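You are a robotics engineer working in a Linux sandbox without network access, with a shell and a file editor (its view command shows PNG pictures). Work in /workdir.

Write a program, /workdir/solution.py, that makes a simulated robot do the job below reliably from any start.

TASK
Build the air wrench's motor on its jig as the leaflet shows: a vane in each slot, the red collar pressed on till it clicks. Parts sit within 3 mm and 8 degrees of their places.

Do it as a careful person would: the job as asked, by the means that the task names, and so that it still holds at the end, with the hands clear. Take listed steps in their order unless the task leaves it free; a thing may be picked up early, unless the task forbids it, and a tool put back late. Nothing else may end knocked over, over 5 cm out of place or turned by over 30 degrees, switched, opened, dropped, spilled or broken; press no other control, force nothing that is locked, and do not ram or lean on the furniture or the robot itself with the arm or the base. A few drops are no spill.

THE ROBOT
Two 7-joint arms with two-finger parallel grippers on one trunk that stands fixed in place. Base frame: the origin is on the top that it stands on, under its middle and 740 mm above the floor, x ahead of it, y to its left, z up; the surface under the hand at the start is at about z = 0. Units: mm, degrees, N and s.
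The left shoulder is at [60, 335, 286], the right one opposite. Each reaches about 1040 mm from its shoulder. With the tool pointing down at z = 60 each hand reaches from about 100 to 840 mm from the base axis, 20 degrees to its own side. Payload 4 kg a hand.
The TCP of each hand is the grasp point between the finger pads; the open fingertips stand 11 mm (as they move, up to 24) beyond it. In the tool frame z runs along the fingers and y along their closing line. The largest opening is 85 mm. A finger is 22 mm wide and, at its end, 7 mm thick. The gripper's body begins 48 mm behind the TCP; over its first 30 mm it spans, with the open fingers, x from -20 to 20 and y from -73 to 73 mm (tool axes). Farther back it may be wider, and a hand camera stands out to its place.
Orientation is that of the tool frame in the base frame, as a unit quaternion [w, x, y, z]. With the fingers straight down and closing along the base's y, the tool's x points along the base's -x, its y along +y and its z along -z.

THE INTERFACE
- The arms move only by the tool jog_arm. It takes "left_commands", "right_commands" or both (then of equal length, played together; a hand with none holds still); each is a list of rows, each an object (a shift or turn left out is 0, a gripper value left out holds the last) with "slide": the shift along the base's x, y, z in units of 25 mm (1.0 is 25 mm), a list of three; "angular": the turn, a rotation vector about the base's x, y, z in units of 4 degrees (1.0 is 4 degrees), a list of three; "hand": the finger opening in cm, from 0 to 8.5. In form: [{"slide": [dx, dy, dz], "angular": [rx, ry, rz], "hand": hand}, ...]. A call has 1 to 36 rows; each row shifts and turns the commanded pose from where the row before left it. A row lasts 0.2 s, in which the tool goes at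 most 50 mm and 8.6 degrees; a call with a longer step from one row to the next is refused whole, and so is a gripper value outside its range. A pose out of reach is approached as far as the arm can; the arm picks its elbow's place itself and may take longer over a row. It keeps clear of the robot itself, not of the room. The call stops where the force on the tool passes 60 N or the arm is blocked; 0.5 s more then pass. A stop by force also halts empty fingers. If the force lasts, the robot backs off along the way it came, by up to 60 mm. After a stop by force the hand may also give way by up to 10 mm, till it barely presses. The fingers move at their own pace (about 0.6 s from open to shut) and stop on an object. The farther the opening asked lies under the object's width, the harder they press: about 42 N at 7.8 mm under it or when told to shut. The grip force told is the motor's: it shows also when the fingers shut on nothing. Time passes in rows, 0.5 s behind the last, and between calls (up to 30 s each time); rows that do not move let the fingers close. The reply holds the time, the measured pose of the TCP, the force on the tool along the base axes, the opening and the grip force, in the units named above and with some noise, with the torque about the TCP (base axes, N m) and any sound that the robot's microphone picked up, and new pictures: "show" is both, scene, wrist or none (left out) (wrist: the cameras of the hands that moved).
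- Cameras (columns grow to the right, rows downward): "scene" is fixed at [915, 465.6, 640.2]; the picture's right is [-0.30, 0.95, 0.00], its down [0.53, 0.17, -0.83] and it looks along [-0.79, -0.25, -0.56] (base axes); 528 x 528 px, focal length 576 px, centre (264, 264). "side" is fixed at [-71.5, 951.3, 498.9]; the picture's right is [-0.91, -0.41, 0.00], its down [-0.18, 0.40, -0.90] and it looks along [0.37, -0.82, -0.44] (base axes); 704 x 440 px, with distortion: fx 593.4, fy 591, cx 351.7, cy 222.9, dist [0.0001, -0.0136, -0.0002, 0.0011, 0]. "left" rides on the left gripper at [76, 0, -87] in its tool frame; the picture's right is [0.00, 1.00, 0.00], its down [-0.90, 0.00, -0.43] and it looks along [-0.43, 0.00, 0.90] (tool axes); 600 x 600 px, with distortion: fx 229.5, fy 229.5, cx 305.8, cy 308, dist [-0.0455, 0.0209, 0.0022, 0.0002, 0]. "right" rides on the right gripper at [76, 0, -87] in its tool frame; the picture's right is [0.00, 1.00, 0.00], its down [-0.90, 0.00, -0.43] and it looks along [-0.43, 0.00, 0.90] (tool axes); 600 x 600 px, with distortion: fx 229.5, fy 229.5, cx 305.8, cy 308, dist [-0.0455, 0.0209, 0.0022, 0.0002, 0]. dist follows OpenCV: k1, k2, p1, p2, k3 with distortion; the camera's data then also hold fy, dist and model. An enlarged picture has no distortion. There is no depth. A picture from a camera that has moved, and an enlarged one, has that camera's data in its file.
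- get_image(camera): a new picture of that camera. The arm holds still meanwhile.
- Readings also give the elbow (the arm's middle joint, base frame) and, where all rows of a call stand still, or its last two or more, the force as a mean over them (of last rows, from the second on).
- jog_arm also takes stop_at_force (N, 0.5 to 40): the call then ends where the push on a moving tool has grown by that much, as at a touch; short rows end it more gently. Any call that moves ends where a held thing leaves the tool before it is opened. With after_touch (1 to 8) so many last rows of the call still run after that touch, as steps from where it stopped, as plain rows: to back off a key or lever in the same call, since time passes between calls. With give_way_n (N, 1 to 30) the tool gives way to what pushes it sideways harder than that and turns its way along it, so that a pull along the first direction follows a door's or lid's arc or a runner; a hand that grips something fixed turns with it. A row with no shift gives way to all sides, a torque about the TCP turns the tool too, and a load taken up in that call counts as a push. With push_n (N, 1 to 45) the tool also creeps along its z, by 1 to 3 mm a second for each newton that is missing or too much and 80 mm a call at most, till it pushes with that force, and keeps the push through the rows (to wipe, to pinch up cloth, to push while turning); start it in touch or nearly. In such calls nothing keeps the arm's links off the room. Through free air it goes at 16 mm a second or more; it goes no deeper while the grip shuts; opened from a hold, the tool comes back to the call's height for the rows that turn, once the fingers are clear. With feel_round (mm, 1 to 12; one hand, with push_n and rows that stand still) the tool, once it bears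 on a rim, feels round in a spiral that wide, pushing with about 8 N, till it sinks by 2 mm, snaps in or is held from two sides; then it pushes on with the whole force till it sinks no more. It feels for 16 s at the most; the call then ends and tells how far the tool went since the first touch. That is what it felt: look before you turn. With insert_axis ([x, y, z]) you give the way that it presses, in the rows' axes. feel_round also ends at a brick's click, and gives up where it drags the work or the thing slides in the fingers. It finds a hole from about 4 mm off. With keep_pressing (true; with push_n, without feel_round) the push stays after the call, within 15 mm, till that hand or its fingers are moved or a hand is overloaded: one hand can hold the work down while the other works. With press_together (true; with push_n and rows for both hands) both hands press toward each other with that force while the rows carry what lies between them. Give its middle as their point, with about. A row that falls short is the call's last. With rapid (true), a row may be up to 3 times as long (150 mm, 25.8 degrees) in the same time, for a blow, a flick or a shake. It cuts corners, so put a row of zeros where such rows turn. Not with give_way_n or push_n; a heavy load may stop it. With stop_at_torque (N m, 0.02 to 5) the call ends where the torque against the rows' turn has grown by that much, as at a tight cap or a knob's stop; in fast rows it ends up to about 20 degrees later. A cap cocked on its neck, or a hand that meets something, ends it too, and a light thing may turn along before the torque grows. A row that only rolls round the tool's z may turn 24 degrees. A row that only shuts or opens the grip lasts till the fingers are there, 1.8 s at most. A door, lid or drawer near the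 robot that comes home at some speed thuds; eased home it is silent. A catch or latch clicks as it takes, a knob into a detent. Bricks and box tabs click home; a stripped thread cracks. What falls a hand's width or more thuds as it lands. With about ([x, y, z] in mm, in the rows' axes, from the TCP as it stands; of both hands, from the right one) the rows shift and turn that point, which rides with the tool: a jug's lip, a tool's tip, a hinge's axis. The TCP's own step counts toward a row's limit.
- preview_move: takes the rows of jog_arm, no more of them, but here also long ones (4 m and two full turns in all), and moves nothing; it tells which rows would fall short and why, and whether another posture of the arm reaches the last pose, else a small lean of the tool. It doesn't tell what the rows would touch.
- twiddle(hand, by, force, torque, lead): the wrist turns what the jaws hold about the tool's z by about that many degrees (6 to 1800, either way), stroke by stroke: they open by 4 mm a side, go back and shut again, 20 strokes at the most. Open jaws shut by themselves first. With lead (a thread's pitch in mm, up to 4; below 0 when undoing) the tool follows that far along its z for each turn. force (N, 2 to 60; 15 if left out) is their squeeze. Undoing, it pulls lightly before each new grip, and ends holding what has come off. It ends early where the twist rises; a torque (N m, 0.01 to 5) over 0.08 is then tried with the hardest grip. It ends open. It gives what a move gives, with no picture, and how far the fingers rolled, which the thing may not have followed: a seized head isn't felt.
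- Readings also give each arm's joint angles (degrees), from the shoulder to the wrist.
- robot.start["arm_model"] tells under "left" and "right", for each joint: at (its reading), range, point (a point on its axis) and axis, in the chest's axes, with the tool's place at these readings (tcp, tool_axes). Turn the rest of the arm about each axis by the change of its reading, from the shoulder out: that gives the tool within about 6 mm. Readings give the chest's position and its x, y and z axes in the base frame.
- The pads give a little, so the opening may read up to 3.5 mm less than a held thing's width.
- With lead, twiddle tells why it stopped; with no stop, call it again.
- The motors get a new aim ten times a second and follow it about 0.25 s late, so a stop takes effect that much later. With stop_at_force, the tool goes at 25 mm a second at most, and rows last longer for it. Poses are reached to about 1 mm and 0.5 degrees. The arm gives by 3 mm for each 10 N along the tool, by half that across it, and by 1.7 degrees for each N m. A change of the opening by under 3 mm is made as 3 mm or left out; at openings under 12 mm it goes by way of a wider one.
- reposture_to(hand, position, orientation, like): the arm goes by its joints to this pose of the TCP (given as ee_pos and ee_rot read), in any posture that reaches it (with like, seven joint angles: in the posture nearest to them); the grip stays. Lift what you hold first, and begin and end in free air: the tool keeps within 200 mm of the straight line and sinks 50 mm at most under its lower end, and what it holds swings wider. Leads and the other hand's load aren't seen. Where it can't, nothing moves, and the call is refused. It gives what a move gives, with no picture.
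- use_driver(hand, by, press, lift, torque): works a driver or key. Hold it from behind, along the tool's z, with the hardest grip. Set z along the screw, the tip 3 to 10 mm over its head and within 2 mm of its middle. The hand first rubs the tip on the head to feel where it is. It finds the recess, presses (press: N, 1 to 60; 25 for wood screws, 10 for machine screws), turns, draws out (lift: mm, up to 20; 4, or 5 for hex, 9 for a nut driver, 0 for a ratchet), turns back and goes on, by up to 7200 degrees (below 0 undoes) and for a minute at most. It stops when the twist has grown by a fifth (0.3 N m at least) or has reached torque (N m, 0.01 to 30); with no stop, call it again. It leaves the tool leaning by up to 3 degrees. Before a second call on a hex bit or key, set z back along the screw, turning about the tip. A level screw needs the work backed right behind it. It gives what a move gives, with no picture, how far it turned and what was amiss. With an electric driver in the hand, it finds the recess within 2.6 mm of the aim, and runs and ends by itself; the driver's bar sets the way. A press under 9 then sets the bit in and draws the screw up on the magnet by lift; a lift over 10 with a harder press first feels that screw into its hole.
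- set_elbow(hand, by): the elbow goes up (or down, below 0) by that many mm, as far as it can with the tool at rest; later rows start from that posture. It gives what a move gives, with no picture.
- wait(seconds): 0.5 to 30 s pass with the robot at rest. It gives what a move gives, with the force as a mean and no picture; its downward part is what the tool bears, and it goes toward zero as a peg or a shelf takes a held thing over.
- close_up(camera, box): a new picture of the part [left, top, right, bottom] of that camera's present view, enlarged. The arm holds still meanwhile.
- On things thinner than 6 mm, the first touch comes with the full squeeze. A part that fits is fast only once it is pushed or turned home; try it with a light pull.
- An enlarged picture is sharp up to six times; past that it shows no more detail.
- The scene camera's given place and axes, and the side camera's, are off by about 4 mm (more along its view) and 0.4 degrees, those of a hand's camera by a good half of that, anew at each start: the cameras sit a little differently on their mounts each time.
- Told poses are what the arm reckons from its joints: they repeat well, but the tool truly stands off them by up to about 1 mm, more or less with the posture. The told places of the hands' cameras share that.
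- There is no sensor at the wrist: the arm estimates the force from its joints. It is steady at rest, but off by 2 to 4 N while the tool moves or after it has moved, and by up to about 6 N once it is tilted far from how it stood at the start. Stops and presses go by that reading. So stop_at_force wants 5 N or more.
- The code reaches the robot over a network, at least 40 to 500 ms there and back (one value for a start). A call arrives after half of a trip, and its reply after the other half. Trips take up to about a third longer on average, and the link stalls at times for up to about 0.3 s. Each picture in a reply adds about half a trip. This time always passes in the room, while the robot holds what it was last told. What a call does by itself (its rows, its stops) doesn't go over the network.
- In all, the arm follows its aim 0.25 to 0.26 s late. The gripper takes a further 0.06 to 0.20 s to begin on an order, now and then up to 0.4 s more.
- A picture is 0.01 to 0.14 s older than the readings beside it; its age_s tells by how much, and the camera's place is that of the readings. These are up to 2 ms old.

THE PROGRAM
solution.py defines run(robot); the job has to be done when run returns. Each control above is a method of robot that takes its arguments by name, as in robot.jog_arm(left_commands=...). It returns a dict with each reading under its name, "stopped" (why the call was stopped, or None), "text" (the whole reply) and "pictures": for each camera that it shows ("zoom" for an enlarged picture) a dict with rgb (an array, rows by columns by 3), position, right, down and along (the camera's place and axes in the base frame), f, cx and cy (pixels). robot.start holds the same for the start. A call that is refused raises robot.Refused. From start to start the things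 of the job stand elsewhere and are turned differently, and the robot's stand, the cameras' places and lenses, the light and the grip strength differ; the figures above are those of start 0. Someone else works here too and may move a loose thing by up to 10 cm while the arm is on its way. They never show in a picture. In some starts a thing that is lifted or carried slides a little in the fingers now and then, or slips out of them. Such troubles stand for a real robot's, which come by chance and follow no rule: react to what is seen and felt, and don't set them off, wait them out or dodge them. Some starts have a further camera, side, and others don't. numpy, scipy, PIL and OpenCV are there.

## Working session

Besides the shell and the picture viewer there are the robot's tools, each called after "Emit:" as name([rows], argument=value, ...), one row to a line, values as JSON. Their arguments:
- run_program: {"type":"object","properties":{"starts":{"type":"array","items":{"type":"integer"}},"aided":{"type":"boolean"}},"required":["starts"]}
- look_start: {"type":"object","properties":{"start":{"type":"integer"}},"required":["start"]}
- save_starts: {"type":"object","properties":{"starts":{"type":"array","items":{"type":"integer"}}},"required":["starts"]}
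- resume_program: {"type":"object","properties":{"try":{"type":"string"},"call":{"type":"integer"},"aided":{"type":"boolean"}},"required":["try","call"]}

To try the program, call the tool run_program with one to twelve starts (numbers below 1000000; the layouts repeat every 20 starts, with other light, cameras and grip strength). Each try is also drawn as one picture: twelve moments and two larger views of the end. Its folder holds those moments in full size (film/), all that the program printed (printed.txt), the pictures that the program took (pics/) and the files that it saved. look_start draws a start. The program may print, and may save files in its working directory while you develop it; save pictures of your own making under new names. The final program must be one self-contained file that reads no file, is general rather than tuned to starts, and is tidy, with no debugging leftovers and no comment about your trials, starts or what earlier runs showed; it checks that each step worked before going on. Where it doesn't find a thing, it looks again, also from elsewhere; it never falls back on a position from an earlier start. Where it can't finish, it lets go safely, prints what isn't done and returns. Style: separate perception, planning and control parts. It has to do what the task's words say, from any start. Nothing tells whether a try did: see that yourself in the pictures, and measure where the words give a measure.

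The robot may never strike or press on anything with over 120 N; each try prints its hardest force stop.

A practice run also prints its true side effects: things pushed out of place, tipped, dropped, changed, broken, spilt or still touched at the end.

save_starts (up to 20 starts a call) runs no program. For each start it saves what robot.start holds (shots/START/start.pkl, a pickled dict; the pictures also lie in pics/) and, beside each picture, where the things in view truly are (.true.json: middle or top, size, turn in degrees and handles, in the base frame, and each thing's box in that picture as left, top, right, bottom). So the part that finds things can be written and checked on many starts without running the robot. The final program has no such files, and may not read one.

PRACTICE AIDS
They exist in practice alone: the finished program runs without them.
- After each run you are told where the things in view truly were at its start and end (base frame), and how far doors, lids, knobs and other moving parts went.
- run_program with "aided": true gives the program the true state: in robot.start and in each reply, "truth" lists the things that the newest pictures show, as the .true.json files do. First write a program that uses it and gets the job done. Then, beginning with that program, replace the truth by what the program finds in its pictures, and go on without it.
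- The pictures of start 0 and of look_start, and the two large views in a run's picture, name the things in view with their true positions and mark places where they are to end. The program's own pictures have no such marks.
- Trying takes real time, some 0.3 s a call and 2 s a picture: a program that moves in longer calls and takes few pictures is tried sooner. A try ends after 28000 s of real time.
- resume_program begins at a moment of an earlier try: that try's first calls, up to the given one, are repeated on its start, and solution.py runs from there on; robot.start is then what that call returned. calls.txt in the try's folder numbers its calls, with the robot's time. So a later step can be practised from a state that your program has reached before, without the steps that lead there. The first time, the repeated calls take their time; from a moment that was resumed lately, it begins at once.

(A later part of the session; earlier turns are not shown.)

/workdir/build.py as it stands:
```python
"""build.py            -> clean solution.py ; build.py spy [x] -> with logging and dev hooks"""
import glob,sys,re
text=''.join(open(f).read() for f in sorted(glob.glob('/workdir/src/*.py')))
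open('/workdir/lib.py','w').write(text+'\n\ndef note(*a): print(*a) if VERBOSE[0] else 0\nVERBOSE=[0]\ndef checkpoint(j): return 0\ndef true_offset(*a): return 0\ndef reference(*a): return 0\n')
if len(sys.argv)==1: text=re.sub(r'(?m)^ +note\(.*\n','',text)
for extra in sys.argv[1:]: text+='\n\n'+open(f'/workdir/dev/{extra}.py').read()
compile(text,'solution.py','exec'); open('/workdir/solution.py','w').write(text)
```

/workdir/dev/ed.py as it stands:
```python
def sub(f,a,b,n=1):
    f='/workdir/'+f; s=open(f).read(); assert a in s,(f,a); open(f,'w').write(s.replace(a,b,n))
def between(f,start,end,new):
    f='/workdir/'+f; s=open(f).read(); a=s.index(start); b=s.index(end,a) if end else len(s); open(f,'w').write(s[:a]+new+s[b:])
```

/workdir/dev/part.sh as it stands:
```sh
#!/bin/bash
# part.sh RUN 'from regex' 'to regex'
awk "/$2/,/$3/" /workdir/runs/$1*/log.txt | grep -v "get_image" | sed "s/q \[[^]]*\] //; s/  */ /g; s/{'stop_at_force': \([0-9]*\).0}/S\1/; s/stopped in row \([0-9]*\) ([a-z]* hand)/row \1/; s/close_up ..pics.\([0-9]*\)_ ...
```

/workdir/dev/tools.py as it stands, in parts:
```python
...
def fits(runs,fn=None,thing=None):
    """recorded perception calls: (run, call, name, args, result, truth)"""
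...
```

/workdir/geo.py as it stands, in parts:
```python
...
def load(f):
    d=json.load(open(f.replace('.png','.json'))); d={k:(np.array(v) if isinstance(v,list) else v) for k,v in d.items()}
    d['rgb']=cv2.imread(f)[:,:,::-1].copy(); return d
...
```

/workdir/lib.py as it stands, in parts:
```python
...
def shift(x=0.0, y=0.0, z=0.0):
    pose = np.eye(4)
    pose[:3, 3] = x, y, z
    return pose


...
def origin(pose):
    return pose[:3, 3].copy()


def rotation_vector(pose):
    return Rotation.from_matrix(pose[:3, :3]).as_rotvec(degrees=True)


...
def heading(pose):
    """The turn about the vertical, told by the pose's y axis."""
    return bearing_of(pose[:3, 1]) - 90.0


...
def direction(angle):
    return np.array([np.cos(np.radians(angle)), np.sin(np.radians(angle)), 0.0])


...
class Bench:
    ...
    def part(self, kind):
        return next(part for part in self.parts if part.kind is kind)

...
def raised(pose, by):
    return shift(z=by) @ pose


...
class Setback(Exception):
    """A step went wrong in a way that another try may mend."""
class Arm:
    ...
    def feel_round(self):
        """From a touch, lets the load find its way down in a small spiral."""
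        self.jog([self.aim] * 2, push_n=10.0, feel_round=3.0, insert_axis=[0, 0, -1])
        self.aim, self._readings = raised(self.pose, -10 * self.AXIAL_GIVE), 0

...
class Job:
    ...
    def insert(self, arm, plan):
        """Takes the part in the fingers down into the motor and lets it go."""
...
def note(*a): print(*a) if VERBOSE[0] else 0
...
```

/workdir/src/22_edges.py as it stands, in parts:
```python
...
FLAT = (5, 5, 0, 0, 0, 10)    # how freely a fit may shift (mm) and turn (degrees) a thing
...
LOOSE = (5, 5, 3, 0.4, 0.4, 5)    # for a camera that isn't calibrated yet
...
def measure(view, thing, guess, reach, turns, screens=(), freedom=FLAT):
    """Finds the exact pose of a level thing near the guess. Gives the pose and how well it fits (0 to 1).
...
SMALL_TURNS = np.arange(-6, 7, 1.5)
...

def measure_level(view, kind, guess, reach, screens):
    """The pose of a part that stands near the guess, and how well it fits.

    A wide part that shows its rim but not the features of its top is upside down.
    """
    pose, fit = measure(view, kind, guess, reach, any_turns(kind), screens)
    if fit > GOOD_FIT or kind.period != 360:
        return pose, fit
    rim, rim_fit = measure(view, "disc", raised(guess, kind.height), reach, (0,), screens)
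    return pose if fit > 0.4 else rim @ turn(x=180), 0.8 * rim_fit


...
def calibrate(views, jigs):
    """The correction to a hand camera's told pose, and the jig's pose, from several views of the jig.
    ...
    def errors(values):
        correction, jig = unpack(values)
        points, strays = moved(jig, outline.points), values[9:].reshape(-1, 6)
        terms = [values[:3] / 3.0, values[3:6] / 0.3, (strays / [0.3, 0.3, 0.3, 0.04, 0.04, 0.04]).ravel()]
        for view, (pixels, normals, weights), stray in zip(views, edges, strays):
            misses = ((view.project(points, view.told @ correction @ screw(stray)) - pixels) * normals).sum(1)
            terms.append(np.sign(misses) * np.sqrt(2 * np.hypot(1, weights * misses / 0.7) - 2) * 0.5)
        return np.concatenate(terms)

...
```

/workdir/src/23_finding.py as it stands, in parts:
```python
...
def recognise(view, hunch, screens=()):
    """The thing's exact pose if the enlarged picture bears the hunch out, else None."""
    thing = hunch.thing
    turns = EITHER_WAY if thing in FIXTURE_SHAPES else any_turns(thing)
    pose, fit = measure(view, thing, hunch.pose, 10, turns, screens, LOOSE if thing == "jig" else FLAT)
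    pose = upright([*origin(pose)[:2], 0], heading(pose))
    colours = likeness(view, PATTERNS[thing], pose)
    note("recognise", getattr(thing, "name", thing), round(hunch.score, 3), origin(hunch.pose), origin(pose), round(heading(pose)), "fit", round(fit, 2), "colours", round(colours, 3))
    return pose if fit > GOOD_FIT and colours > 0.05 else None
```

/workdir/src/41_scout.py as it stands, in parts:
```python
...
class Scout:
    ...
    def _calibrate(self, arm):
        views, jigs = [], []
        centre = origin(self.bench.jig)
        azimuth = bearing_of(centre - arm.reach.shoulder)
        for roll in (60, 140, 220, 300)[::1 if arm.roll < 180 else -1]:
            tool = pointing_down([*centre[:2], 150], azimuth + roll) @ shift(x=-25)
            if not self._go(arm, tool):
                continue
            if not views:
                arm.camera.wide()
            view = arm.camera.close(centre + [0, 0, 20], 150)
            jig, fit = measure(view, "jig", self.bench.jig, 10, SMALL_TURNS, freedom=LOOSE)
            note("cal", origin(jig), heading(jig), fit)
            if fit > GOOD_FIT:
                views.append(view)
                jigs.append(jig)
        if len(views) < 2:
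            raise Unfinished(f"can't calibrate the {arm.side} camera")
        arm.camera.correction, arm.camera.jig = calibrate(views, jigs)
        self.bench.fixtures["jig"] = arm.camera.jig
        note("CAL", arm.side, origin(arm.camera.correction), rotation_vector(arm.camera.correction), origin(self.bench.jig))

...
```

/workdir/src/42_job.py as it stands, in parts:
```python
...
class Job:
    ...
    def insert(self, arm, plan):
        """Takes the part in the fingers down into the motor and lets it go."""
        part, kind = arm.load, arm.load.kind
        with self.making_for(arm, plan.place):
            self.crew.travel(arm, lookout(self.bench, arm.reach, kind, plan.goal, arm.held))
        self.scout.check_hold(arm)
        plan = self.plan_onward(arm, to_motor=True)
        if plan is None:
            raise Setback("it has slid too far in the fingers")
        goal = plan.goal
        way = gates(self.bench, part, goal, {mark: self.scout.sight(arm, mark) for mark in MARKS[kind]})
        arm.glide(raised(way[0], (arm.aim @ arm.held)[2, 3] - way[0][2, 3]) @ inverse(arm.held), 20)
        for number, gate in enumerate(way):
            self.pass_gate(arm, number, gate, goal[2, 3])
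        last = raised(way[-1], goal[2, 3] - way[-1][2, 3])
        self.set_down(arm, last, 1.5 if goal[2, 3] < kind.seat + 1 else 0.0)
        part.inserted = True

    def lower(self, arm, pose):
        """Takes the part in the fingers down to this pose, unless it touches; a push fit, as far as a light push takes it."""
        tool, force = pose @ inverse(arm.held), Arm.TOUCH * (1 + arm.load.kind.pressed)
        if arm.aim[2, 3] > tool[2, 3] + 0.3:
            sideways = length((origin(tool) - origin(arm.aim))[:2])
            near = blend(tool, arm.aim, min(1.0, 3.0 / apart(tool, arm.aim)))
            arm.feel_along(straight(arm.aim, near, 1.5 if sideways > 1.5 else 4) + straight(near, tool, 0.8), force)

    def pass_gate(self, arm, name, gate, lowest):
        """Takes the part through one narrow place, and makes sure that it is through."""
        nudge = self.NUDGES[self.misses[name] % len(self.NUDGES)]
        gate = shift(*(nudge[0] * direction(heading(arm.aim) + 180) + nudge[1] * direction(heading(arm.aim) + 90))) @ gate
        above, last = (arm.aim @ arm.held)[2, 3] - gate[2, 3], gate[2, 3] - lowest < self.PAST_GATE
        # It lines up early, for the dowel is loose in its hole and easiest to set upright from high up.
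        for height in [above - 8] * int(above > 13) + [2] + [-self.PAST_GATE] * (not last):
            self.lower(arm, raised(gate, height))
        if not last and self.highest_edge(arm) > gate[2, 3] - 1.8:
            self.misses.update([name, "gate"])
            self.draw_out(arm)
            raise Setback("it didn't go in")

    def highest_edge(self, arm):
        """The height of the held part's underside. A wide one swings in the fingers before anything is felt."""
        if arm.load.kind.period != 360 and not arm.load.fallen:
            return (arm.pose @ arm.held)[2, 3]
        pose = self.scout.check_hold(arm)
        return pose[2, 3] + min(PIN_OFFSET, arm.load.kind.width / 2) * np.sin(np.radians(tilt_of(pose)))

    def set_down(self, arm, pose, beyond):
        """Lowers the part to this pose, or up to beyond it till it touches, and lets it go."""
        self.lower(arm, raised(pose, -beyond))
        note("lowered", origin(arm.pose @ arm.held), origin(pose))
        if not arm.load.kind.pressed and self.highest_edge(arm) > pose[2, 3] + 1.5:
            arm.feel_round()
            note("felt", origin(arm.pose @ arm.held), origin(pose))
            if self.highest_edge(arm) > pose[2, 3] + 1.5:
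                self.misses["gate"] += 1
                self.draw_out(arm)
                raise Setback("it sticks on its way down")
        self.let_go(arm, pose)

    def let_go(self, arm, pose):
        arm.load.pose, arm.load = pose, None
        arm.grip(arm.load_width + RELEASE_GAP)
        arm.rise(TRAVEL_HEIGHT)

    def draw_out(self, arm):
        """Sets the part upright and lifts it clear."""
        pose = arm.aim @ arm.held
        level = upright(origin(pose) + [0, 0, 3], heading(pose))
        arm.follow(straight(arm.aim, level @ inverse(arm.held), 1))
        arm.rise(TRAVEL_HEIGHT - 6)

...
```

Emit:
run_program(starts=[12,18,15,16,17,19], aided=true)

```text
start 12: the program ran to its end; ended at 719 s after 442 calls; force stops 0; side effects: none; picture: runs/037_start12/film.png
truly, at the start (base frame, mm): long dowel middle [251.0, -18.0, 54.0], turned -45.0 degrees; bronze end plate middle [352.0, -46.0, 8.0], turned 177.0 degrees; slotted rotor middle [241.0, -148.0, 40.0], turned 45.0 degrees; motor cylinder middle [405.0, -138.0, 24.0], turned -175.0 degrees; fibre vane middle [361.0, -290.0, 30.0], turned -45.0 degrees; fibre vane middle [382.0, -311.0, 30.0], turned -45.0 degrees; fibre vane middle [403.0, -332.0, 30.0], turned -45.0 degrees; fibre vane middle [424.0, -354.0, 30.0], turned -45.0 degrees; fibre vane middle [445.0, -375.0, 30.0], turned -45.0 degrees; fibre vane middle [467.0, -396.0, 30.0], turned -45.0 degrees; alloy end plate middle [348.0, -522.0, 6.0], turned 167.0 degrees; rotor bearing middle [290.0, -268.0, 4.0], turned 132.0 degrees; snap collar middle [300.0, -377.0, 5.0], turned 132.0 degrees; leaflet middle [532.0, 31.0, 133.0], turned -46.0 degrees
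truly, at the end (base frame, mm): long dowel middle [324.0, -156.0, 60.0], turned -77.0 degrees; bronze end plate middle [308.0, -173.0, 38.0], turned -45.0 degrees; slotted rotor middle [308.0, -172.0, 73.0], turned 75.0 degrees; motor cylinder middle [308.0, -173.0, 66.0], turned -43.0 degrees; fibre vane middle [311.0, -161.0, 67.0], turned -106.0 degrees; fibre vane middle [319.0, -169.0, 67.0], turned -167.0 degrees; fibre vane middle [300.0, -165.0, 67.0], turned -45.0 degrees; fibre vane middle [317.0, -181.0, 67.0], turned -41.0 degrees; fibre vane middle [297.0, -175.0, 67.0], turned 15.0 degrees; fibre vane middle [305.0, -183.0, 67.0], turned -105.0 degrees; alloy end plate middle [308.0, -172.0, 95.0], turned -46.0 degrees; rotor bearing middle [308.0, -172.0, 97.0], turned 147.0 degrees; snap collar middle [308.0, -172.0, 106.0], turned 102.0 degrees; leaflet middle [533.0, 31.0, 133.0], turned -46.0 degrees
The motor is built.

start 18: the program ran to its end; ended at 874 s after 633 calls; force stops 0; side effects: none; picture: runs/037_start18/film.png
truly, at the start (base frame, mm): long dowel middle [365.0, 310.0, 54.0], turned -90.0 degrees; bronze end plate middle [280.0, 293.0, 8.0], turned 109.0 degrees; slotted rotor middle [444.0, 400.0, 16.0], turned 88.0 degrees; motor cylinder middle [61.0, 222.0, 24.0], turned 8.0 degrees; fibre vane middle [250.0, 40.0, 30.0], turned -90.0 degrees; fibre vane middle [250.0, 10.0, 30.0], turned -90.0 degrees; fibre vane middle [250.0, -20.0, 30.0], turned -90.0 degrees; fibre vane middle [250.0, -50.0, 30.0], turned -90.0 degrees; fibre vane middle [250.0, -80.0, 30.0], turned -90.0 degrees; fibre vane middle [250.0, -110.0, 30.0], turned -90.0 degrees; alloy end plate middle [112.0, 109.0,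 6.0], turned 25.0 degrees; rotor bearing middle [393.0, 225.0, 4.0], turned 118.0 degrees; snap collar middle [412.0, 176.0, 5.0], turned -149.0 degrees; leaflet middle [585.0, 226.0, 133.0], turned -96.0 degrees
truly, at the end (base frame, mm): long dowel middle [318.0, 161.0, 60.0], turned -135.0 degrees; bronze end plate middle [295.0, 160.0, 38.0], turned -89.0 degrees; slotted rotor middle [295.0, 160.0, 73.0], turned -29.0 degrees; motor cylinder middle [296.0, 160.0, 66.0], turned -88.0 degrees; fibre vane middle [305.0, 166.0, 67.0], turned -149.0 degrees; fibre vane middle [305.0, 155.0, 67.0], turned 151.0 degrees; fibre vane middle [295.0, 174.0, 67.0], turned -91.0 degrees; fibre vane middle [296.0, 148.0, 67.0], turned 90.0 degrees; fibre vane middle [285.0, 166.0, 67.0], turned -31.0 degrees; fibre vane middle [285.0, 154.0, 67.0], turned 31.0 degrees; alloy end plate middle [295.0, 160.0, 95.0], turned -88.0 degrees; rotor bearing middle [295.0, 159.0, 97.0], turned 133.0 degrees; snap collar middle [295.0, 160.0, 106.0], turned -135.0 degrees
dowel: it didn't go in
bronze end plate: it slipped out of the fingers
rotor: it slipped out of the fingers
vane: it slipped out of the fingers
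vane: it slipped out of the fingers
The motor is built.

start 15: the program ran to its end; ended at 80 s after 58 calls; force stops 0; side effects: none; picture: runs/037_start15/film.png
truly, at the start (base frame, mm): long dowel middle [315.0, 160.0, 54.0], turned -90.0 degrees; bronze end plate middle [113.0, -119.0, 8.0], turned -99.0 degrees; slotted rotor middle [132.0, 124.0, 40.0], turned 91.0 degrees; motor cylinder middle [225.0, 207.0, 24.0], turned 35.0 degrees; fibre vane middle [200.0, -110.0, 30.0], turned -90.0 degrees; fibre vane middle [200.0, -140.0, 30.0], turned -90.0 degrees; fibre vane middle [200.0, -170.0, 30.0], turned -90.0 degrees; fibre vane middle [200.0, -200.0, 30.0], turned -90.0 degrees; fibre vane middle [200.0, -230.0, 30.0], turned -90.0 degrees; fibre vane middle [200.0, -260.0, 30.0], turned -90.0 degrees; alloy end plate middle [296.0, -208.0, 6.0], turned -114.0 degrees; rotor bearing middle [258.0, -356.0, 4.0], turned -148.0 degrees; snap collar middle [376.0, -297.0, 5.0], turned -23.0 degrees; leaflet middle [475.0, 137.0, 133.0], turned -84.0 degrees; tool oil tin middle [607.0, -550.0, 55.0], turned -76.0 degrees
truly, at the end (base frame, mm): long dowel middle [315.0, 160.0, 54.0], turned -90.0 degrees; bronze end plate middle [113.0, -119.0, 8.0], turned -99.0 degrees; slotted rotor middle [132.0, 124.0, 40.0], turned 91.0 degrees; motor cylinder middle [225.0, 207.0, 24.0], turned 35.0 degrees; fibre vane middle [200.0, -110.0, 30.0], turned -90.0 degrees; fibre vane middle [200.0, -140.0, 30.0], turned -90.0 degrees; fibre vane middle [200.0, -170.0, 30.0], turned -90.0 degrees; fibre vane middle [200.0, -200.0, 30.0], turned -90.0 degrees; fibre vane middle [200.0, -230.0, 30.0], turned -90.0 degrees;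 fibre vane middle [200.0, -260.0, 30.0], turned -90.0 degrees; alloy end plate middle [296.0, -208.0, 6.0], turned -114.0 degrees; rotor bearing middle [258.0, -356.0, 4.0], turned -148.0 degrees; snap collar middle [376.0, -297.0, 5.0], turned -23.0 degrees
Stopped: can't calibrate the right camera.
Not built in: dowel, bronze end plate, rotor, cylinder, vane, vane, vane, vane, vane, vane, alloy end plate, bearing, collar.

start 16: the program ran to its end; ended at 1079 s after 647 calls; force stops 0; side effects: none; picture: runs/037_start16/film.png
truly, at the start (base frame, mm): long dowel middle [315.0, 160.0, 54.0], turned -90.0 degrees; bronze end plate middle [29.0, -106.0, 8.0], turned -81.0 degrees; slotted rotor middle [244.0, 307.0, 40.0], turned 84.0 degrees; motor cylinder middle [217.0, 146.0, 24.0], turned 70.0 degrees; fibre vane middle [200.0, -110.0, 30.0], turned -90.0 degrees; fibre vane middle [200.0, -140.0, 30.0], turned -90.0 degrees; fibre vane middle [200.0, -170.0, 30.0], turned -90.0 degrees; fibre vane middle [200.0, -200.0, 30.0], turned -90.0 degrees; fibre vane middle [200.0, -230.0, 30.0], turned -90.0 degrees; fibre vane middle [200.0, -260.0, 30.0], turned -90.0 degrees; alloy end plate middle [111.0, 43.0, 6.0], turned 133.0 degrees; rotor bearing middle [135.0, -220.0, 4.0], turned 144.0 degrees; snap collar middle [391.0, -255.0, 5.0], turned 24.0 degrees; leaflet middle [500.0, 42.0, 133.0], turned -96.0 degrees; tool oil tin middle [607.0, -550.0, 55.0], turned -76.0 degrees
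truly, at the end (base frame, mm): long dowel middle [268.0, 10.0, 60.0], turned -89.0 degrees; bronze end plate middle [245.0, 10.0, 38.0], turned -89.0 degrees; slotted rotor middle [245.0, 10.0, 73.0], turned 90.0 degrees; motor cylinder middle [246.0, 10.0, 66.0], turned -89.0 degrees; fibre vane middle [255.0, 16.0, 67.0], turned -150.0 degrees; fibre vane middle [255.0, 4.0, 67.0], turned 149.0 degrees; fibre vane middle [246.0, 25.0, 67.0], turned 88.0 degrees; fibre vane middle [245.0, -5.0, 67.0], turned -92.0 degrees; fibre vane middle [235.0, 4.0, 67.0], turned -150.0 degrees; alloy end plate middle [245.0, 10.0, 95.0], turned -89.0 degrees; rotor bearing middle [245.0, 10.0, 97.0], turned 172.0 degrees; snap collar middle [245.0, 10.0, 106.0], turned 25.0 degrees
vane: it slipped out of the fingers
vane: it isn't in the motor
vane: it slipped out of the fingers
vane: it slipped out of the fingers
vane: it slipped out of the fingers
vane: it slipped out of the fingers
alloy end plate: it didn't go in
The motor is built.

start 17: the program ran to its end; ended at 721 s after 546 calls; force stops 0; side effects: none; picture: runs/037_start17/film.png
truly, at the start (base frame, mm): long dowel middle [315.0, 160.0, 54.0], turned -90.0 degrees; bronze end plate middle [350.0, 33.0, 8.0], turned 54.0 degrees; slotted rotor middle [288.0, 327.0, 40.0], turned -33.0 degrees; motor cylinder middle [114.0, 149.0, 24.0], turned -59.0 degrees; fibre vane middle [200.0, -110.0, 30.0], turned -90.0 degrees; fibre vane middle [200.0, -140.0, 30.0], turned -90.0 degrees; fibre vane middle [200.0, -170.0, 30.0], turned -90.0 degrees; fibre vane middle [200.0, -200.0, 30.0], turned -90.0 degrees; fibre vane middle [200.0, -230.0, 30.0], turned -90.0 degrees; fibre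 vane middle [200.0, -260.0, 30.0], turned -90.0 degrees; alloy end plate middle [104.0, 14.0, 6.0], turned 12.0 degrees; rotor bearing middle [152.0, -56.0, 4.0], turned 61.0 degrees; snap collar middle [254.0, -95.0, 5.0], turned -91.0 degrees; leaflet middle [511.0, 58.0, 133.0], turned -90.0 degrees; tool oil tin middle [607.0, -550.0, 55.0], turned -76.0 degrees
truly, at the end (base frame, mm): long dowel middle [266.0, 8.0, 60.0], turned -87.0 degrees; bronze end plate middle [245.0, 10.0, 38.0], turned -91.0 degrees; slotted rotor middle [235.0, 6.0, 85.0], turned -41.0 degrees; motor cylinder middle [242.0, 8.0, 68.0], turned -90.0 degrees; fibre vane middle [252.0, 15.0, 66.0], turned -159.0 degrees; fibre vane middle [251.0, -1.0, 66.0], turned 139.0 degrees; fibre vane middle [241.0, 24.0, 67.0], turned -100.0 degrees; fibre vane middle [236.0, -4.0, 67.0], turned -96.0 degrees; fibre vane middle [230.0, 17.0, 66.0], turned -39.0 degrees; fibre vane middle [225.0, 5.0, 67.0], turned -156.0 degrees; alloy end plate middle [231.0, 0.0, 105.0], turned -74.0 degrees; rotor bearing middle [130.0, 209.0, 4.0], turned 96.0 degrees; snap collar middle [254.0, -95.0, 5.0], turned -91.0 degrees
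alloy end plate: it isn't where it was
bearing: it didn't go in
bearing: the right arm didn't get through: out of reach
bearing: can't see the shaft
bearing: it didn't go in
bearing: it didn't go in
bearing: the right arm didn't get through: out of reach
bearing: can't see the shaft
bearing: can't see the shaft
bearing: can't see the shaft
bearing: can't see the shaft
bearing: can't see the shaft
bearing: can't see the shaft
bearing: can't see the shaft
bearing: can't see the shaft
bearing: can't see the shaft
bearing: it has slid too far in the fingers
bearing: it isn't where it was
bearing: the fingers didn't close on it
Stopped: the bearing won't go in.
Not built in: bearing, collar.

start 19: the program ran to its end; ended at 2562 s after 1643 calls; force stops 0; side effects: none; picture: runs/037_start19/film.png
truly, at the start (base frame, mm): long dowel middle [315.0, 160.0, 54.0], turned -90.0 degrees; bronze end plate middle [125.0, -11.0, 8.0], turned 171.0 degrees; slotted rotor middle [240.0, -64.0, 40.0], turned -62.0 degrees; motor cylinder middle [28.0, 193.0, 24.0], turned 71.0 degrees; fibre vane middle [200.0, -110.0, 30.0], turned -90.0 degrees; fibre vane middle [200.0, -140.0, 30.0], turned -90.0 degrees; fibre vane middle [200.0, -170.0, 30.0], turned -90.0 degrees; fibre vane middle [200.0, -200.0, 30.0], turned -90.0 degrees; fibre vane middle [200.0, -230.0, 30.0], turned -90.0 degrees; fibre vane middle [200.0, -260.0, 30.0], turned -90.0 degrees; alloy end plate middle [311.0, -145.0, 6.0], turned -100.0 degrees; rotor bearing middle [351.0, -22.0, 4.0], turned 93.0 degrees; snap collar middle [304.0, -373.0, 5.0], turned 90.0 degrees; leaflet middle [540.0, -107.0, 133.0], turned -88.0 degrees; tool oil tin middle [607.0, -550.0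, 55.0], turned -76.0 degrees
truly, at the end (base frame, mm): long dowel middle [242.0, 70.0, 2.0], turned 89.0 degrees; bronze end plate middle [125.0, -11.0, 8.0], turned 171.0 degrees; slotted rotor middle [240.0, -64.0, 40.0], turned -62.0 degrees; motor cylinder middle [28.0, 193.0, 24.0], turned 71.0 degrees; fibre vane middle [200.0, -110.0, 30.0], turned -90.0 degrees; fibre vane middle [200.0, -140.0, 30.0], turned -90.0 degrees; fibre vane middle [200.0, -170.0, 30.0], turned -90.0 degrees; fibre vane middle [200.0, -200.0, 30.0], turned -90.0 degrees; fibre vane middle [200.0, -230.0, 30.0], turned -90.0 degrees; fibre vane middle [200.0, -260.0, 30.0], turned -90.0 degrees; alloy end plate middle [311.0, -145.0, 6.0], turned -100.0 degrees; rotor bearing middle [351.0, -22.0, 4.0], turned 93.0 degrees; snap collar middle [304.0, -373.0, 5.0], turned 90.0 degrees
dowel: it slipped out of the fingers
the right arm has no way there
the right arm has no way there
the right arm has no way there
the right arm has no way there
the right arm has no way there
the right arm has no way there
dowel: there is no way to take it
dowel: the fingers didn't close on it
the left arm has no way there
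the left arm has no way there
the left arm has no way there
dowel: there is no way to take it
dowel: there is no way to take it
the right arm has no way there
the right arm has no way there
the right arm has no way there
dowel: there is no way to take it
the right arm has no way there
the right arm has no way there
the right arm has no way there
dowel: there is no way to take it
dowel: there is no way to take it
the right arm has no way there
the right arm has no way there
the right arm has no way there
dowel: there is no way to take it
dowel: there is no way to take it
the right arm has no way there
the right arm has no way there
the right arm has no way there
dowel: the fingers met something on their way down
dowel: the fingers met something on their way down
the right arm has no way there
the right arm has no way there
the right arm has no way there
the right arm has no way there
the right arm has no way there
dowel: the fingers met something on their way down
the left arm has no way there
the left arm has no way there
the left arm has no way there
dowel: the fingers met something on their way down
the left arm has no way there
the left arm has no way there
the left arm has no way there
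dowel: the fingers met something on their way down
the right arm has no way there
the right arm has no way there
dowel: there is no way to take it
dowel: there is no way to take it
dowel: the fingers didn't close on it
the left arm has no way there
the left arm has no way there
dowel: there is no way to take it
dowel: there is no way to take it
Stopped: the dowel won't go in.
Not built in: dowel, bronze end plate, rotor, cylinder, vane, vane, vane, vane, vane, vane, alloy end plate, bearing, collar.
```

```bash
cd /workdir; grep -n "^cal\|^CAL" runs/037_start15/log.txt; tail -22 runs/037_start15/log.txt | cut -c1-170 | grep -v "^cal"
```

```text
16:cal [240.32  10.57   4.86] 0.01 0.95
19:cal [244.23   6.04   4.83] 0.02 0.96
22:cal [249.08   8.81   4.78] 0.02 0.99
25:cal [247.47  14.29   4.95] 0.01 0.98
26:CAL left [0.46 2.52 6.44] [ 0.12 -0.11 -0.05] [244.98  10.43   0.  ]
51:cal [247.73   8.32   0.21] 0.66 0.43
55:cal [244.67   7.63   8.06] 0.01 0.92
58:cal [244.15   9.88   3.58] -0.27 0.48
61:cal [246.94  12.59   4.38] 0.25 0.49
  #36 t42.0 l n23   [244.7, 310.6, 290.4] F [-0.4, -1.2, -0.2] g 0.2 w 85.2 q [30, -18, 17, 123, 5, 74, -106]  
  #37 get_image ['pics/044_left.png']
hunches [('beari', 0.03, 224.0, 161.0)]
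  #39 t47.1 l n17   [95.0, 693.6, 221.1] F [-1.2, -0.1, 0.8] g 0.1 w 85.2 q [-36, 21, 64, 110, -21, 62, -56]  
  #40 t51.4 reposture_to  [94.1, 693.8, 220.0] q [-82, 14, 4, 108, -1, 59, -79] 
  #42 t58.0 r n29   [269.9, 10.1, 150.2] F [1.4, 0.1, 1.1] g 0.1 w 85.2 q [22, 34, -52, 108, 32, 55, 92]  
  #43 t59.5 set_elbow 28.08 [269.9, 10.2, 150.4] q [33, 28, -35, 108, 20, 50, 104] 
  #44 get_image ['pics/053_right.png']
  #45 close_up ['pics/054_zoom.png']
  #47 t62.8 r n11   [249.9, -14.4, 150.0] F [1.1, -0.5, 0.2] g 0.1 w 85.2 q [48, 21, -14, 114, 7, 46, 35]  
  #48 get_image ['pics/057_right.png']
  #49 close_up ['pics/058_zoom.png']
  #51 t66.1 r n10   [221.9, 1.3, 150.1] F [0.5, 0.1, 0.3] g 0.1 w 85.2 q [67, 20, 4, 114, -2, 46, -41]  
  #52 close_up ['pics/062_zoom.png']
  #54 t69.0 r n10   [232.2, 31.7, 150.0] F [0.5, -0.3, 0.4] g 0.0 w 85.2 q [82, 24, 24, 110, -13, 48, -110]  
  #55 close_up ['pics/066_zoom.png']
  #57 t76.3 r n31   [87.1, -692.3, 221.5] F [0.5, 0.5, 0.2] g 0.0 w 85.2 q [-37, 21, 66, 110, -22, 63, -54]  
  #58 t79.9 reposture_to  [87.1, -691.7, 219.9] q [-83, 13, 4, 109, -1, 58, -78] 
```

```bash
cd /workdir && grep -h "^CAL" runs/03[5-7]*/log.txt | sed 's/  */ /g' | awk '{print}' | cut -d']' -f1 | sed 's/CAL//' | tr '\n' ' '
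```

```text
 left [-1.37 0.72 3.43  right [ 0.2 -1.76 4.65  left [-1.61 -1.39 -1.4   right [ 1.46 -1.43 6.65  left [ 0.2 -0.99 -4.02  right [0.79 1.75 2.85  left [-1.38 -0.55 2.59  right [ 0.27 -0.91 0.5   left [-0.9 0.47 -0.33  right [-0.93 0.47 1.74  left [-2.28 1.65 3.   right [-1.68 -3.62 1.04  left [-0.78 -0.18 -0.08  right [ 1.61 -0.87 0.7   left [-0.93 1.05 6.05  right [-0.8 -1.52 0.47  left [ 2.83 1.21 -3.66  left [-0.88 -1.56 -0.27  right [ 1.61 -2.02 -0.54  left [ 1.15 -0.59 3.63  right [-0.79 -2.49 3.51  left [0.96 1.28 2.04  right [-0.23 -2.18 1.96  left [ 2.76 1.3 -3.66  right [-1.84 -0.98 3.71  left [0.46 2.52 6.44  left [-0.89 1.33 -0.46  right [-0.47 -1.31 1.11  left [-0.46 -0.36 0.31  right [-0.68 1.13 3.99  left [1.14 1.2 2.07  right [-0.34 -2.31 1.86  left [-1.08 -3.26 -2.31  right [-1.54 -1.04 3.56 
```

```bash
cd /workdir && python3 - <<'E'
import sys; sys.path.insert(0,'dev')
from ed import *
sub('src/22_edges.py','''def measure_level(view''','''def measure_jig(view, guess, turns, screens=()):
    """The same for the jig, with a camera that isn't calibrated yet and may be well off along its view."""
    eye = origin(view.pose)
    guesses = [shift(*((eye - origin(guess)) * rise / eye[2])) @ guess for rise in (0, 5, -5, 10, -10)]
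    return max((measure(view, "jig", each, 12, turns, screens, LOOSE) for each in guesses), key=lambda each: each[1])


def measure_level(view''')
sub('src/41_scout.py','measure(view, "jig", self.bench.jig, 10, SMALL_TURNS, freedom=LOOSE)','measure_jig(view, self.bench.jig, SMALL_TURNS)')
sub('src/23_finding.py','''    pose, fit = measure(view, thing, hunch.pose, 10, turns, screens, LOOSE if thing == "jig" else FLAT)
''','''    pose, fit = measure_jig(view, hunch.pose, turns, screens) if thing == "jig" else measure(view, thing, hunch.pose, 10, turns, screens)
''')
sub('src/22_edges.py','values[:3] / 3.0,','values[:3] / [3, 3, 6],')
E
python3 build.py spy; cat > /tmp/t.py <<'E'
import sys; sys.path.insert(0,'/workdir/dev')
from tools import *
V=[];J=[]
for run,n,name,args,res,tr in fits('037_start15','measure','jig'):
    t0=time.time(); p,f=measure_jig(args[0],args[2],SMALL_TURNS); print(n,origin(p),f,time.time()-t0); V.append(args[0]);J.append(p)
c,j=calibrate(V[4:],J[4:]); print(origin(c),rotation_vector(c),origin(j))
E
python3 /tmp/t.py; W=200 dev/part.sh 037_start17 '== bearing' 'xxxx' | head -60
```

```text
16 [240.31  10.57   4.86] 0.9473706483840942 0.5671305656433105
19 [244.23   6.04   4.83] 0.964742124080658 0.5095653533935547
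22 [249.08   8.81   4.78] 0.9916666746139526 0.5302343368530273
25 [247.47  14.29   4.95] 0.97826087474823 0.5427725315093994
45 [247.81   9.28   7.96] 0.9430942535400391 0.5513458251953125
49 [244.67   7.65   8.06] 0.9197250604629517 0.5224008560180664
52 [242.67  10.43   8.17] 0.967391312122345 0.5496842861175537
55 [244.88  12.88   8.12] 0.97826087474823 0.5503442287445068
[ 0.89 -4.14  6.59] [0.38 0.04 0.01] [245.23  10.24   0.  ]
== bearing 0.0 @374 cpu 19 dow(23,1,60 y2 t1) bro(-0,1,38 y-0 t0) rot(-1,1,73 y60 t0) cyl(-1,1,66 y-0 t0) van(9,7,67 y-60 t0) van(10,-5,67 y-122 t0) van(-0,13,67 y-0 t0) van(-0,-10,67 y-0 t0) van(-11,
plan right 4.4 lean 0 0 width 28 42.0 goal [245.24 9.41 99.4 ] 0
 #376 t526.5 r n16 4.2 [151.9, -55.8, 146.6] F [1.4, -0.4, -2.0] g 0.0 w 42.0 
 #377 t528.2 set_elbow 32.78 [151.9, -55.9, 146.4] 
 #378 t529.4 r n3 [152.4, -56.2, 45.0] F [-0.3, -0.2, -1.0] g 0.0 w 42.0 
 #380 pic 425
confirm [152.27 -56.04 0. ] 0.0 was [152.09 -56.26 0. ] 0.0 fit 1.0 colours 1.0
 #381 t531.2 r n4 [152.3, -56.0, 36.9] F [0.9, -0.7, 0.3] g 0.1 w 42.0 
 #382 t532.8 r n5 S7 [152.3, -56.0, 27.5] F [-0.7, -1.1, 2.3] g 0.0 w 42.0 
 #383 t534.0 r n1 0.0 [152.3, -56.0, 27.7] F [-0.8, -1.1, 2.4] g 30.7 w 27.2 
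ref None
 #384 t535.5 r n4 [152.6, -56.5, 47.8] F [-0.9, 0.2, -3.2] g 30.3 w 27.2 
 #386 t537.7 r n7 [206.8, 19.8, 150.3] F [-1.3, -1.4, -1.2] g 30.8 w 27.2 
 #387 pic 432
hold [ 0.12 -0.08 27.31] moved [ 0.18 -0.08 -0.39] [-0.36 1.54 -0. ] fit 0.95 true ([-0.9, 0.1, -0.0], 0) tilt 1.69
 #388 pic 433
mark shaft [-0.37 0.61 0. ] 0.0 fit 1.0
 #389 t539.9 r n5 [244.9, 9.7, 150.2] F [-1.8, -1.5, -1.5] g 31.3 w 27.2 
 #390 t541.7 r n6 S14 [245.5, 9.4, 142.8] F [0.2, -1.5, 0.9] g 30.6 w 27.2 
 #391 t543.4 r n5 S14 [245.3, 9.5, 138.7] F [-1.4, -1.4, 5.8] g 30.7 w 27.2 
 #392 t544.6 r n3 [245.2, 9.3, 138.7] F [-0.4, -0.6, -1.3] g 30.6 w 27.2 
 #393 t545.8 r n3 [245.0, 9.4, 148.7] F [-0.2, -0.1, -5.0] g 30.7 w 27.2 
SETBACK it didn't go in
== bearing 0.0 @393 cpu 20 dow(23,1,60 y2 t1) bro(-0,1,38 y-0 t0) rot(-1,1,83 y60 t0) cyl(-1,1,66 y-0 t0) van(9,7,67 y-60 t0) van(10,-5,67 y-122 t0) van(-1,13,67 y-0 t0) van(-0,-10,67 y-0 t0) van(-11,
 #395 t547.5 r n4 [206.8, 19.2, 156.2] F [1.3, 0.1, 0.1] g 30.1 w 27.2 
 #396 t548.3 r n1 [207.1, 18.6, 149.7] F [0.8, 0.2, 0.9] g 31.0 w 27.2 
 #397 pic 442
hold [ 0.07 0.38 28.05] moved [-0.04 0.46 0.74] [-0.1 -0.39 0. ] fit 0.98 true ([-0.4, -0.3, -0.3], 2) tilt 0.63
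 #398 pic 443
mark shaft [-3.11 3.6 0. ] 0.0 fit 0.69
 #399 t550.5 r n5 [233.1, 11.2, 151.0] F [-15.1, 0.5, 3.5] g 30.8 w 27.2 
 #400 t551.7 r n3 [250.4, 12.1, 150.2] F [-2.6, 2.3, 0.8] g 30.2 w 27.2 
SETBACK the right arm didn't get through: out of reach
== bearing 0.0 @400 cpu 21 dow(25,-1,60 y2 t4) bro(-0,1,38 y-0 t0) rot(-2,-5,85 y60 t15) cyl(2,-1,67 y3 t4) van(9,7,66 y-60 t16) van(10,-8,66 y-120 t13) van(-3,14,67 y4 t5) van(-3,-14,67 y-0 t12) van(
 #402 t553.5 r n5 [205.8, 18.6, 153.8] F [1.6, -0.2, -0.1] g 30.7 w 27.2 
 #403 t554.4 r n1 [207.8, 19.0, 157.1] F [-0.4, -0.3, -1.0] g 30.6 w 27.2 
 #404 t555.2 r n1 [206.4, 19.6, 149.2] F [0.3, -0.3, -0.5] g 30.9 w 27.2 
 #405 pic 451
hold [-3.96 1.03 27.42] moved [-4.03 0.65 -0.63] [ -2.56 -17.56 -0.29] fit 0.93 true ([-0.1, -0.1, -1.3], 18) tilt 17.79
 #406 pic 452
mark shaft [-2.17 -1.4 0. ] 0.0 fit 0.41
SETBACK can't see the shaft
== bearing 0.0 @406 cpu 22 dow(25,-1,60 y2 t4) bro(-0,1,38 y-0 t0) rot(-3,-4,85 y60 t15) cyl(2,-1,67 y2 t4) van(9,8,66 y-60 t15) van(10,-8,66 y-120 t13) van(-3,14,67 y1 t4) van(-4,-14,67 y1 t12) van(-
 #408 t558.5 r n7 [201.6, 9.4, 149.2] F [0.2, 0.4, -0.2] g 30.7 w 27.2 
 #409 t560.1 set_elbow 18.06 [201.4, 9.0, 149.8] 
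 #410 pic 456
hold [-3.88 0.84 26.85] moved [ 0.08 -0.19 -0.57] [0.02 0.76 0. ] fit 0.85 true ([-0.3, -0.4, -0.1], 0) tilt 0.93
 #411 pic 457
mark shaft [-0.8 -3.14 0. ] 0.0 fit 0.55
 #412 t562.3 r n5 [242.9, 7.0, 151.5] F [-3.2, 0.8, 3.3] g 30.0 w 27.2 
 #413 t564.3 r n6 S14 [243.1, 6.8, 149.6] F [-0.8, -0.3, 0.3] g 30.0 w 27.6 row 6: TOUCH 
 #414 t565.6 r n7 S14 [242.3, 5.5, 149.6] F [-0.4, 1.0, -1.0] g 30.5 w 27.6 row 3: TOUCH 
 #415 t567.0 r n4 [242.2, 5.2, 153.0] F [-0.5, 0.1, -2.3] g 31.1 w 27.6 
SETBACK it didn't go in
== bearing 0.0 @415 cpu 22 dow(25,-1,60 y2 t4) bro(-0,1,38 y-0 t0) rot(-3,-4,85 y60 t15) cyl(2,-1,67 y2 t4) van(9,8,66 y-60 t15) van(10,-8,66 y-120 t13) van(-2,14,67 y-3 t4) van(-3,-14,67 y-1 t12) van
 #417 t568.9 r n5 [202.7, 8.5, 154.9] F [2.4, -0.5, -1.0] g 30.8 w 27.6 
 #418 t569.7 r n1 [201.8, 8.1, 148.3] F [0.7, 0.2, -0.1] g 30.9 w 27.6 
 #419 pic 465
hold [-4.37 0.96 26.17] moved [-0.5 0.12 -0.68] [-2.73 -4.76 0.06] fit 0.87 true ([0.1, -0.4, -0.1], 6) tilt 5.79
 #420 pic 466
```

```bash
cd /workdir && for f in runs/03[4-7]*/log.txt; do echo -n "$(dirname $f | cut -c6-) "; awk '/== bearing/{p="B"} /== collar/{p="C"} /== dowel/{p="D"} /== bronze/{p=""} p&&/^lowered/{gsub(/[][]/," "); printf "%s low %s ",p,$4} p&&/^touch/{printf "t %s ",$2} p&&/^pressed/{printf "p %s | ",$2}' $f | cut -c1-200; echo; done
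```

```text
034_start1 
035_start3 D low 18.53 t 4.36 p -0.94 | B low -0.25 B low 0.45 B low -0.02 B low 0.19 B low 0.29 

035_start5 D low 26.03 t 12.16 p -0.74 | B low 107.34 t 16.12 p -0.18 | C low 103.1 t 1.12 p -0.18 | 

035_start6 D low 25.43 t 11.86 p -1.24 | B low 108.39 t 15.62 p -0.18 | C low 103.04 t 1.12 p -0.58 | 

035_start7 D low 18.73 t 3.16 p -1.24 | 

035_start8 D low 19.96 t 5.26 p -1.64 | 

035_start9 D low 17.49 t 3.16 p -1.34 | B low 109.34 t 17.32 p -0.68 | C low 102.16 t 1.12 p -0.58 | 

036_start10 D low 17.44 t 1.66 p -1.64 | B low 106.51 t 14.12 p -0.18 | C low 102.89 t 1.52 p -0.08 | 

036_start11 D low 25.76 t 11.46 p -1.54 | 

036_start12 
036_start13 D low 19.29 t 11.76 p -1.34 | B low 109.87 t 16.92 p 0.12 | C low 101.76 t 1.42 p 0.12 | 

036_start14 D low 17.48 t 2.86 p -1.34 | 

036_start18 D low 24.07 t 9.66 p -0.84 | 

037_start12 D low 24.53 t 12.16 p -1.04 | B low 109.09 t 16.02 p -0.18 | C low 102.68 t 1.42 p -0.18 | 

037_start15 
037_start16 D low 25.95 t 12.26 p -0.94 | B low 105.99 t 12.62 p -0.58 | C low 102.68 t 0.92 p -0.58 | 

037_start17 D low 25.53 t 11.86 p -1.44 | B low 3.02 B low 4.42 

037_start18 D low 19.44 t 5.56 p -0.94 | B low 107.03 t 13.62 p -0.48 | C low 101.86 t 1.12 p -0.48 | 

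037_start19 t False t True t True t True t True t True t False 
```

```bash
cd /workdir && python3 - <<'E'
import sys; sys.path.insert(0,'dev')
from ed import *
between('src/42_job.py','    def pass_gate(','    def highest_edge','''    def pass_gate(self, arm, name, gate, lowest):
        """Takes the part through one narrow place, and makes sure that it is through."""
        nudge = self.NUDGES[self.misses[name] % len(self.NUDGES)]
        gate = shift(*(nudge[0] * direction(heading(arm.aim) + 180) + nudge[1] * direction(heading(arm.aim) + 90))) @ gate
        above, below = (arm.aim @ arm.held)[2, 3] - gate[2, 3], gate[2, 3] - lowest
        # A push fit gets its whole push before it is judged: drawn back, it might take the rotor along.
        past, enough = (below, 1.0) if arm.load.kind.pressed else (self.PAST_GATE, 1.8)
        # It lines up early, for the dowel is loose in its hole and easiest to set upright from high up.
        for height in [above - 8] * int(above > 13) + [2] + [-past] * int(past <= below):
            self.lower(arm, raised(gate, height))
        if past <= below and self.highest_edge(arm) > gate[2, 3] - enough:
            self.misses.update([name, "gate"])
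            self.draw_out(arm)
            raise Setback("it didn't go in")

''')
sub('src/42_job.py','''        self.set_down(arm, last, 1.5 if goal[2, 3] < kind.seat + 1 else 0.0)
        part.inserted = True
''','''        if not kind.pressed:
            self.set_down(arm, last, 1.5 if goal[2, 3] < kind.seat + 1 else 0.0)
        note("lowered", origin(arm.pose @ arm.held), origin(last))
        self.let_go(arm, last)
        part.inserted = True
''')
between('src/42_job.py','    def set_down(','    def let_go','''    def set_down(self, arm, pose, beyond):
        """Lowers the part to this pose, or up to beyond it till it touches."""
        self.lower(arm, raised(pose, -beyond))
        if self.highest_edge(arm) > pose[2, 3] + 1.5:
            arm.feel_round()
            note("felt", origin(arm.pose @ arm.held), origin(pose))
            if self.highest_edge(arm) > pose[2, 3] + 1.5:
                self.misses["gate"] += 1
                self.draw_out(arm)
                raise Setback("it sticks on its way down")

''')
E
python3 build.py spy; W=1000 dev/part.sh 037_start16 '== vane' '== bearing' | grep "^==\|^seat\|^plan\|SETB\|^lowered\|^hold\|^inspect" | sed 's/cpu [0-9]* dow([^)]*) bro([^)]*)//; s/ y[-0-9]* t0)/)/g; s/,67//g; s/true.*tilt/tilt/' | cut -c1-190
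```

```text
== vane 30 @206  rot(-1,-1,73) cyl(-1,-0,66)
plan right 23.7 lean 0 0 width 3 17.0 goal [255.71 15.86 70. ] 0
hold [-7.33 -0.23 63.03] moved [ 0.18 -0.23 0.11] [0.24 0.26 0. ] fit 1.0 tilt 0.31
lowered [255.76 15.45 62.71] [255.27 15.47 63. ]
seat [ 0.19 -0.69 0. ] [ 0. 0. -0.87] fit 0.82 colours 1.0
== vane -30 @229  rot(-1,-1,73) cyl(-1,-1,66) van(9,5)
plan right 25.0 lean 0 0 width 3 17.0 goal [255.67 4.26 70. ] 0
hold [-7.89 -0.34 64.09] moved [ 0.02 -0.34 0.71] [0.46 0.03 0. ] fit 1.0 tilt 0.57
SETBACK it slipped out of the fingers
== vane -30 @245  rot(-1,-1,73) cyl(-1,-1,66) van(9,5)
seat [ 1.5 -0.87 0. ] [ 0. 0. -4.39] fit 0.7 colours 0.0
seat [-0.62 -1.07 0. ] [0. 0. 0.32] fit 0.57 colours 0.0
SETBACK it isn't in the motor
== vane -30 @255  rot(-1,-1,73) cyl(-1,-1,66) van(9,5)
inspect vane [271.5 -97.2 0. ] -> [271.71 -97.45 1.5 ] axis [-0.05 1. 0. ] fit 0.81 true ([-0.7, -0.6, 0.5], 90)
plan left 10.3 lean 35 55 width 9.5 23.5 goal [166.25 170.39 0. ] 0
lowered [ 285.16 -190.67 0.12] [ 285.28 -189.78 0.02]
== vane -30 @289  rot(-1,-1,73) cyl(-1,-1,66) van(9,5)
plan left 22.5 lean 0 0 width 3 17.0 goal [255.67 4.43 70. ] 0
hold [-8.73 0.41 62.63] moved [-0.32 0.41 0.06] [-0.33 -0.44 0. ] fit 1.0 tilt 0.41
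lowered [255.77 3.55 62.51] [255.44 3.66 63. ]
seat [0.12 0.06 0. ] [ 0. 0. -2.32] fit 1.0 colours 1.0
== vane 90 @316  rot(-1,-1,73) cyl(0,-0,66) van(10,5) van(9,-6)
plan left 9.5 lean 0 0 width 3 17.0 goal [245.65 21.85 51.8 ] 0
SETBACK it slipped out of the fingers
== vane 90 @328  rot(-1,-1,73) cyl(0,-0,66) van(10,5) van(9,-6)
inspect vane [ 261.67 -136.84 0. ] -> [ 262.39 -135.99 1.5 ] axis [ 0.52 0.86 -0. ] fit 0.83 true ([-1.4, -0.0, 0.5], 90)
plan left 5.4 lean 45 45 width 9.5 23.5 goal [165.86 170.36 0. ] 0
lowered [ 285.39 -191.2 0.82] [ 285.35 -189.82 0. ]
== vane 90 @359  rot(-1,-1,73) cyl(0,-0,66) van(10,5) van(9,-6)
plan left 8.5 lean 0 0 width 3 17.0 goal [245.65 21.85 51.8 ] 0
hold [-8.45 2.19 63.56] moved [-0.34 2.19 0.48] [-2.79 -0.47 -0.01] fit 1.0 tilt 2.81
lowered [246.1 22.75 51.5 ] [246.16 21.8 51.8 ]
seat [ 3.22 -0.95 0. ] [0. 0. 0.29] fit 1.0 colours 1.0
== vane -90 @385  rot(-1,-1,73) cyl(0,-0,66) van(10,5) van(9,-6) van(0,15)
plan left 8.0 lean 0 0 width 3 17.0 goal [245.61 -1.35 51.8 ] 0
hold [-8.27 -0.7 62.96] moved [-0.3 -0.7 0.11] [ 0.81 -0.42 0. ] fit 1.0 tilt 0.9
lowered [246.35 -2.17 50.58] [246.16 -2.26 51.8 ]
seat [3.56 0.46 0. ] [ 0. 0. -5.58] fit 1.0 colours 1.0
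== vane 150 @409  rot(-1,-1,73) cyl(0,-0,66) van(10,5) van(9,-6) van(0,15) van(-1,-15)
plan left 9.0 lean 0 0 width 3 17.0 goal [235.59 16.06 51.8 ] 0
hold [ 7.73 0.04 62.57] moved [-0.24 0.04 -0.01] [ 0.13 -0.34 0. ] fit 1.0 tilt 0.22
lowered [235.31 15.23 53.66] [235.69 15.44 54.5 ]
seat [0.08 1.41 0. ] [0. 0. 5.92] fit 0.74 colours 0.0
seat [-0.49 0.72 0. ] [0. 0. 1.71] fit 0.86 colours 0.75
== vane -150 @435  rot(-1,-1,73) cyl(0,-0,66) van(10,5) van(9,-6) van(0,15) van(-1,-15) van(-11,5)
plan left 7.0 lean 0 0 width 3 17.0 goal [235.57 4.46 51.8 ] 0
SETBACK it slipped out of the fingers
== vane -150 @445  rot(-1,-1,73) cyl(0,-0,66) van(10,5) van(9,-6) van(0,15) van(-1,-15) van(-11,5)
plan left 6.8 lean 0 0 width 3 17.0 goal [235.57 4.46 51.8 ] 0
SETBACK it slipped out of the fingers
== vane -150 @455  rot(-1,-1,73) cyl(0,-0,66) van(10,5) van(9,-6) van(0,15) van(-1,-15) van(-11,5)
plan left 6.8 lean 0 0 width 3 17.0 goal [235.57 4.46 51.8 ] 0
SETBACK it slipped out of the fingers
== vane -150 @467  rot(-1,-1,73) cyl(0,-0,66) van(10,5) van(9,-6) van(0,15) van(-1,-15) van(-11,5)
inspect vane [ 272.44 -143.5 -0. ] -> [ 271.87 -143.1 1.5 ] axis [-0.88 0.47 -0. ] fit 0.83 true ([-0.9, 0.1, 0.5], 90)
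plan right 7.9 lean 35 55 width 9.5 23.5 goal [165.86 170.36 0. ] 0
lowered [167.07 170.7 1.09] [166.3 170.49 0.02]
== vane -150 @500  rot(-1,-1,73) cyl(0,-0,66) van(10,5) van(9,-6) van(0,15) van(-1,-15) van(-11,5)
plan right 8.0 lean 0 0 width 3 17.0 goal [235.58 4.33 51.8 ] 0
hold [-7.85 -0.03 63.83] moved [-0.03 -0.03 1.22] [ 0.02 -0.05 -0. ] fit 1.0 tilt 0.23
lowered [234.97 3.8 50.58] [235.37 3.52 51.8 ]
seat [0.52 0.29 0. ] [ 0. 0. -6.51] fit 0.96 colours 1.0
== alloy end plate 0.0 @525  rot(-1,-1,73) cyl(0,-0,66) van(10,5) van(9,-6) van(0,15) van(-1,-15) van(-11,5) van(-11,-6)
plan right 15.6 lean 10 10 width 58 72.0 goal [245.64 10.09 89. ] 0
hold [-6.75 -0.25 26.48] moved [ 0.23 -0.25 3.94] [-0.03 0.58 -1.24] fit 0.97 tilt 0.7
hold [-6.65 0.14 26.01] moved [ 0.11 0.4 -0.47] [0.28 0.6 0.21] fit 0.97 tilt 0.65
hold [-6.36 0.12 25.9 ] moved [ 0.29 -0.02 -0.11] [-0.01 1.75 0.45] fit 0.94 tilt 2.03
SETBACK it didn't go in
== alloy end plate 0.0 @549  rot(-1,-0,73) cyl(0,-0,66) van(10,5) van(9,-6) van(0,15) van(-1,-15) van(-11,5) van(-11,-6) all(0,-0,128 y5 t1)
hold [-6.5 -0.17 26.29] moved [-0.14 -0.29 0.39] [-0.12 -0.88 -1.02] fit 0.99 tilt 0.99
hold [-6.42 0.25 26.3 ] moved [0.09 0.42 0.01] [0.19 0.49 0.38] fit 1.0 tilt 0.42
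hold [-6.39 -0.29 26.33] moved [ 0.02 -0.53 0.03] [-0.02 0.15 0.23] fit 0.95 tilt 0.09
lowered [246.14 9.95 89.18] [245.7 9.86 89. ]
hold [-6.29 0.06 26.08] moved [ 0.1 0.35 -0.24] [-0.05 0.63 -0.87] fit 0.95 tilt 0.59
seat [ 0.19 -0.07 -0.14] [-0.27 -0.01 1.17] fit 0.99 colours 0.69
== bearing 0.0 @567  rot(-1,-0,73) cyl(0,-0,66) van(10,5) van(9,-6) van(0,15) van(-1,-15) van(-11,5) van(-11,-6) all(-1,-0,95)
```

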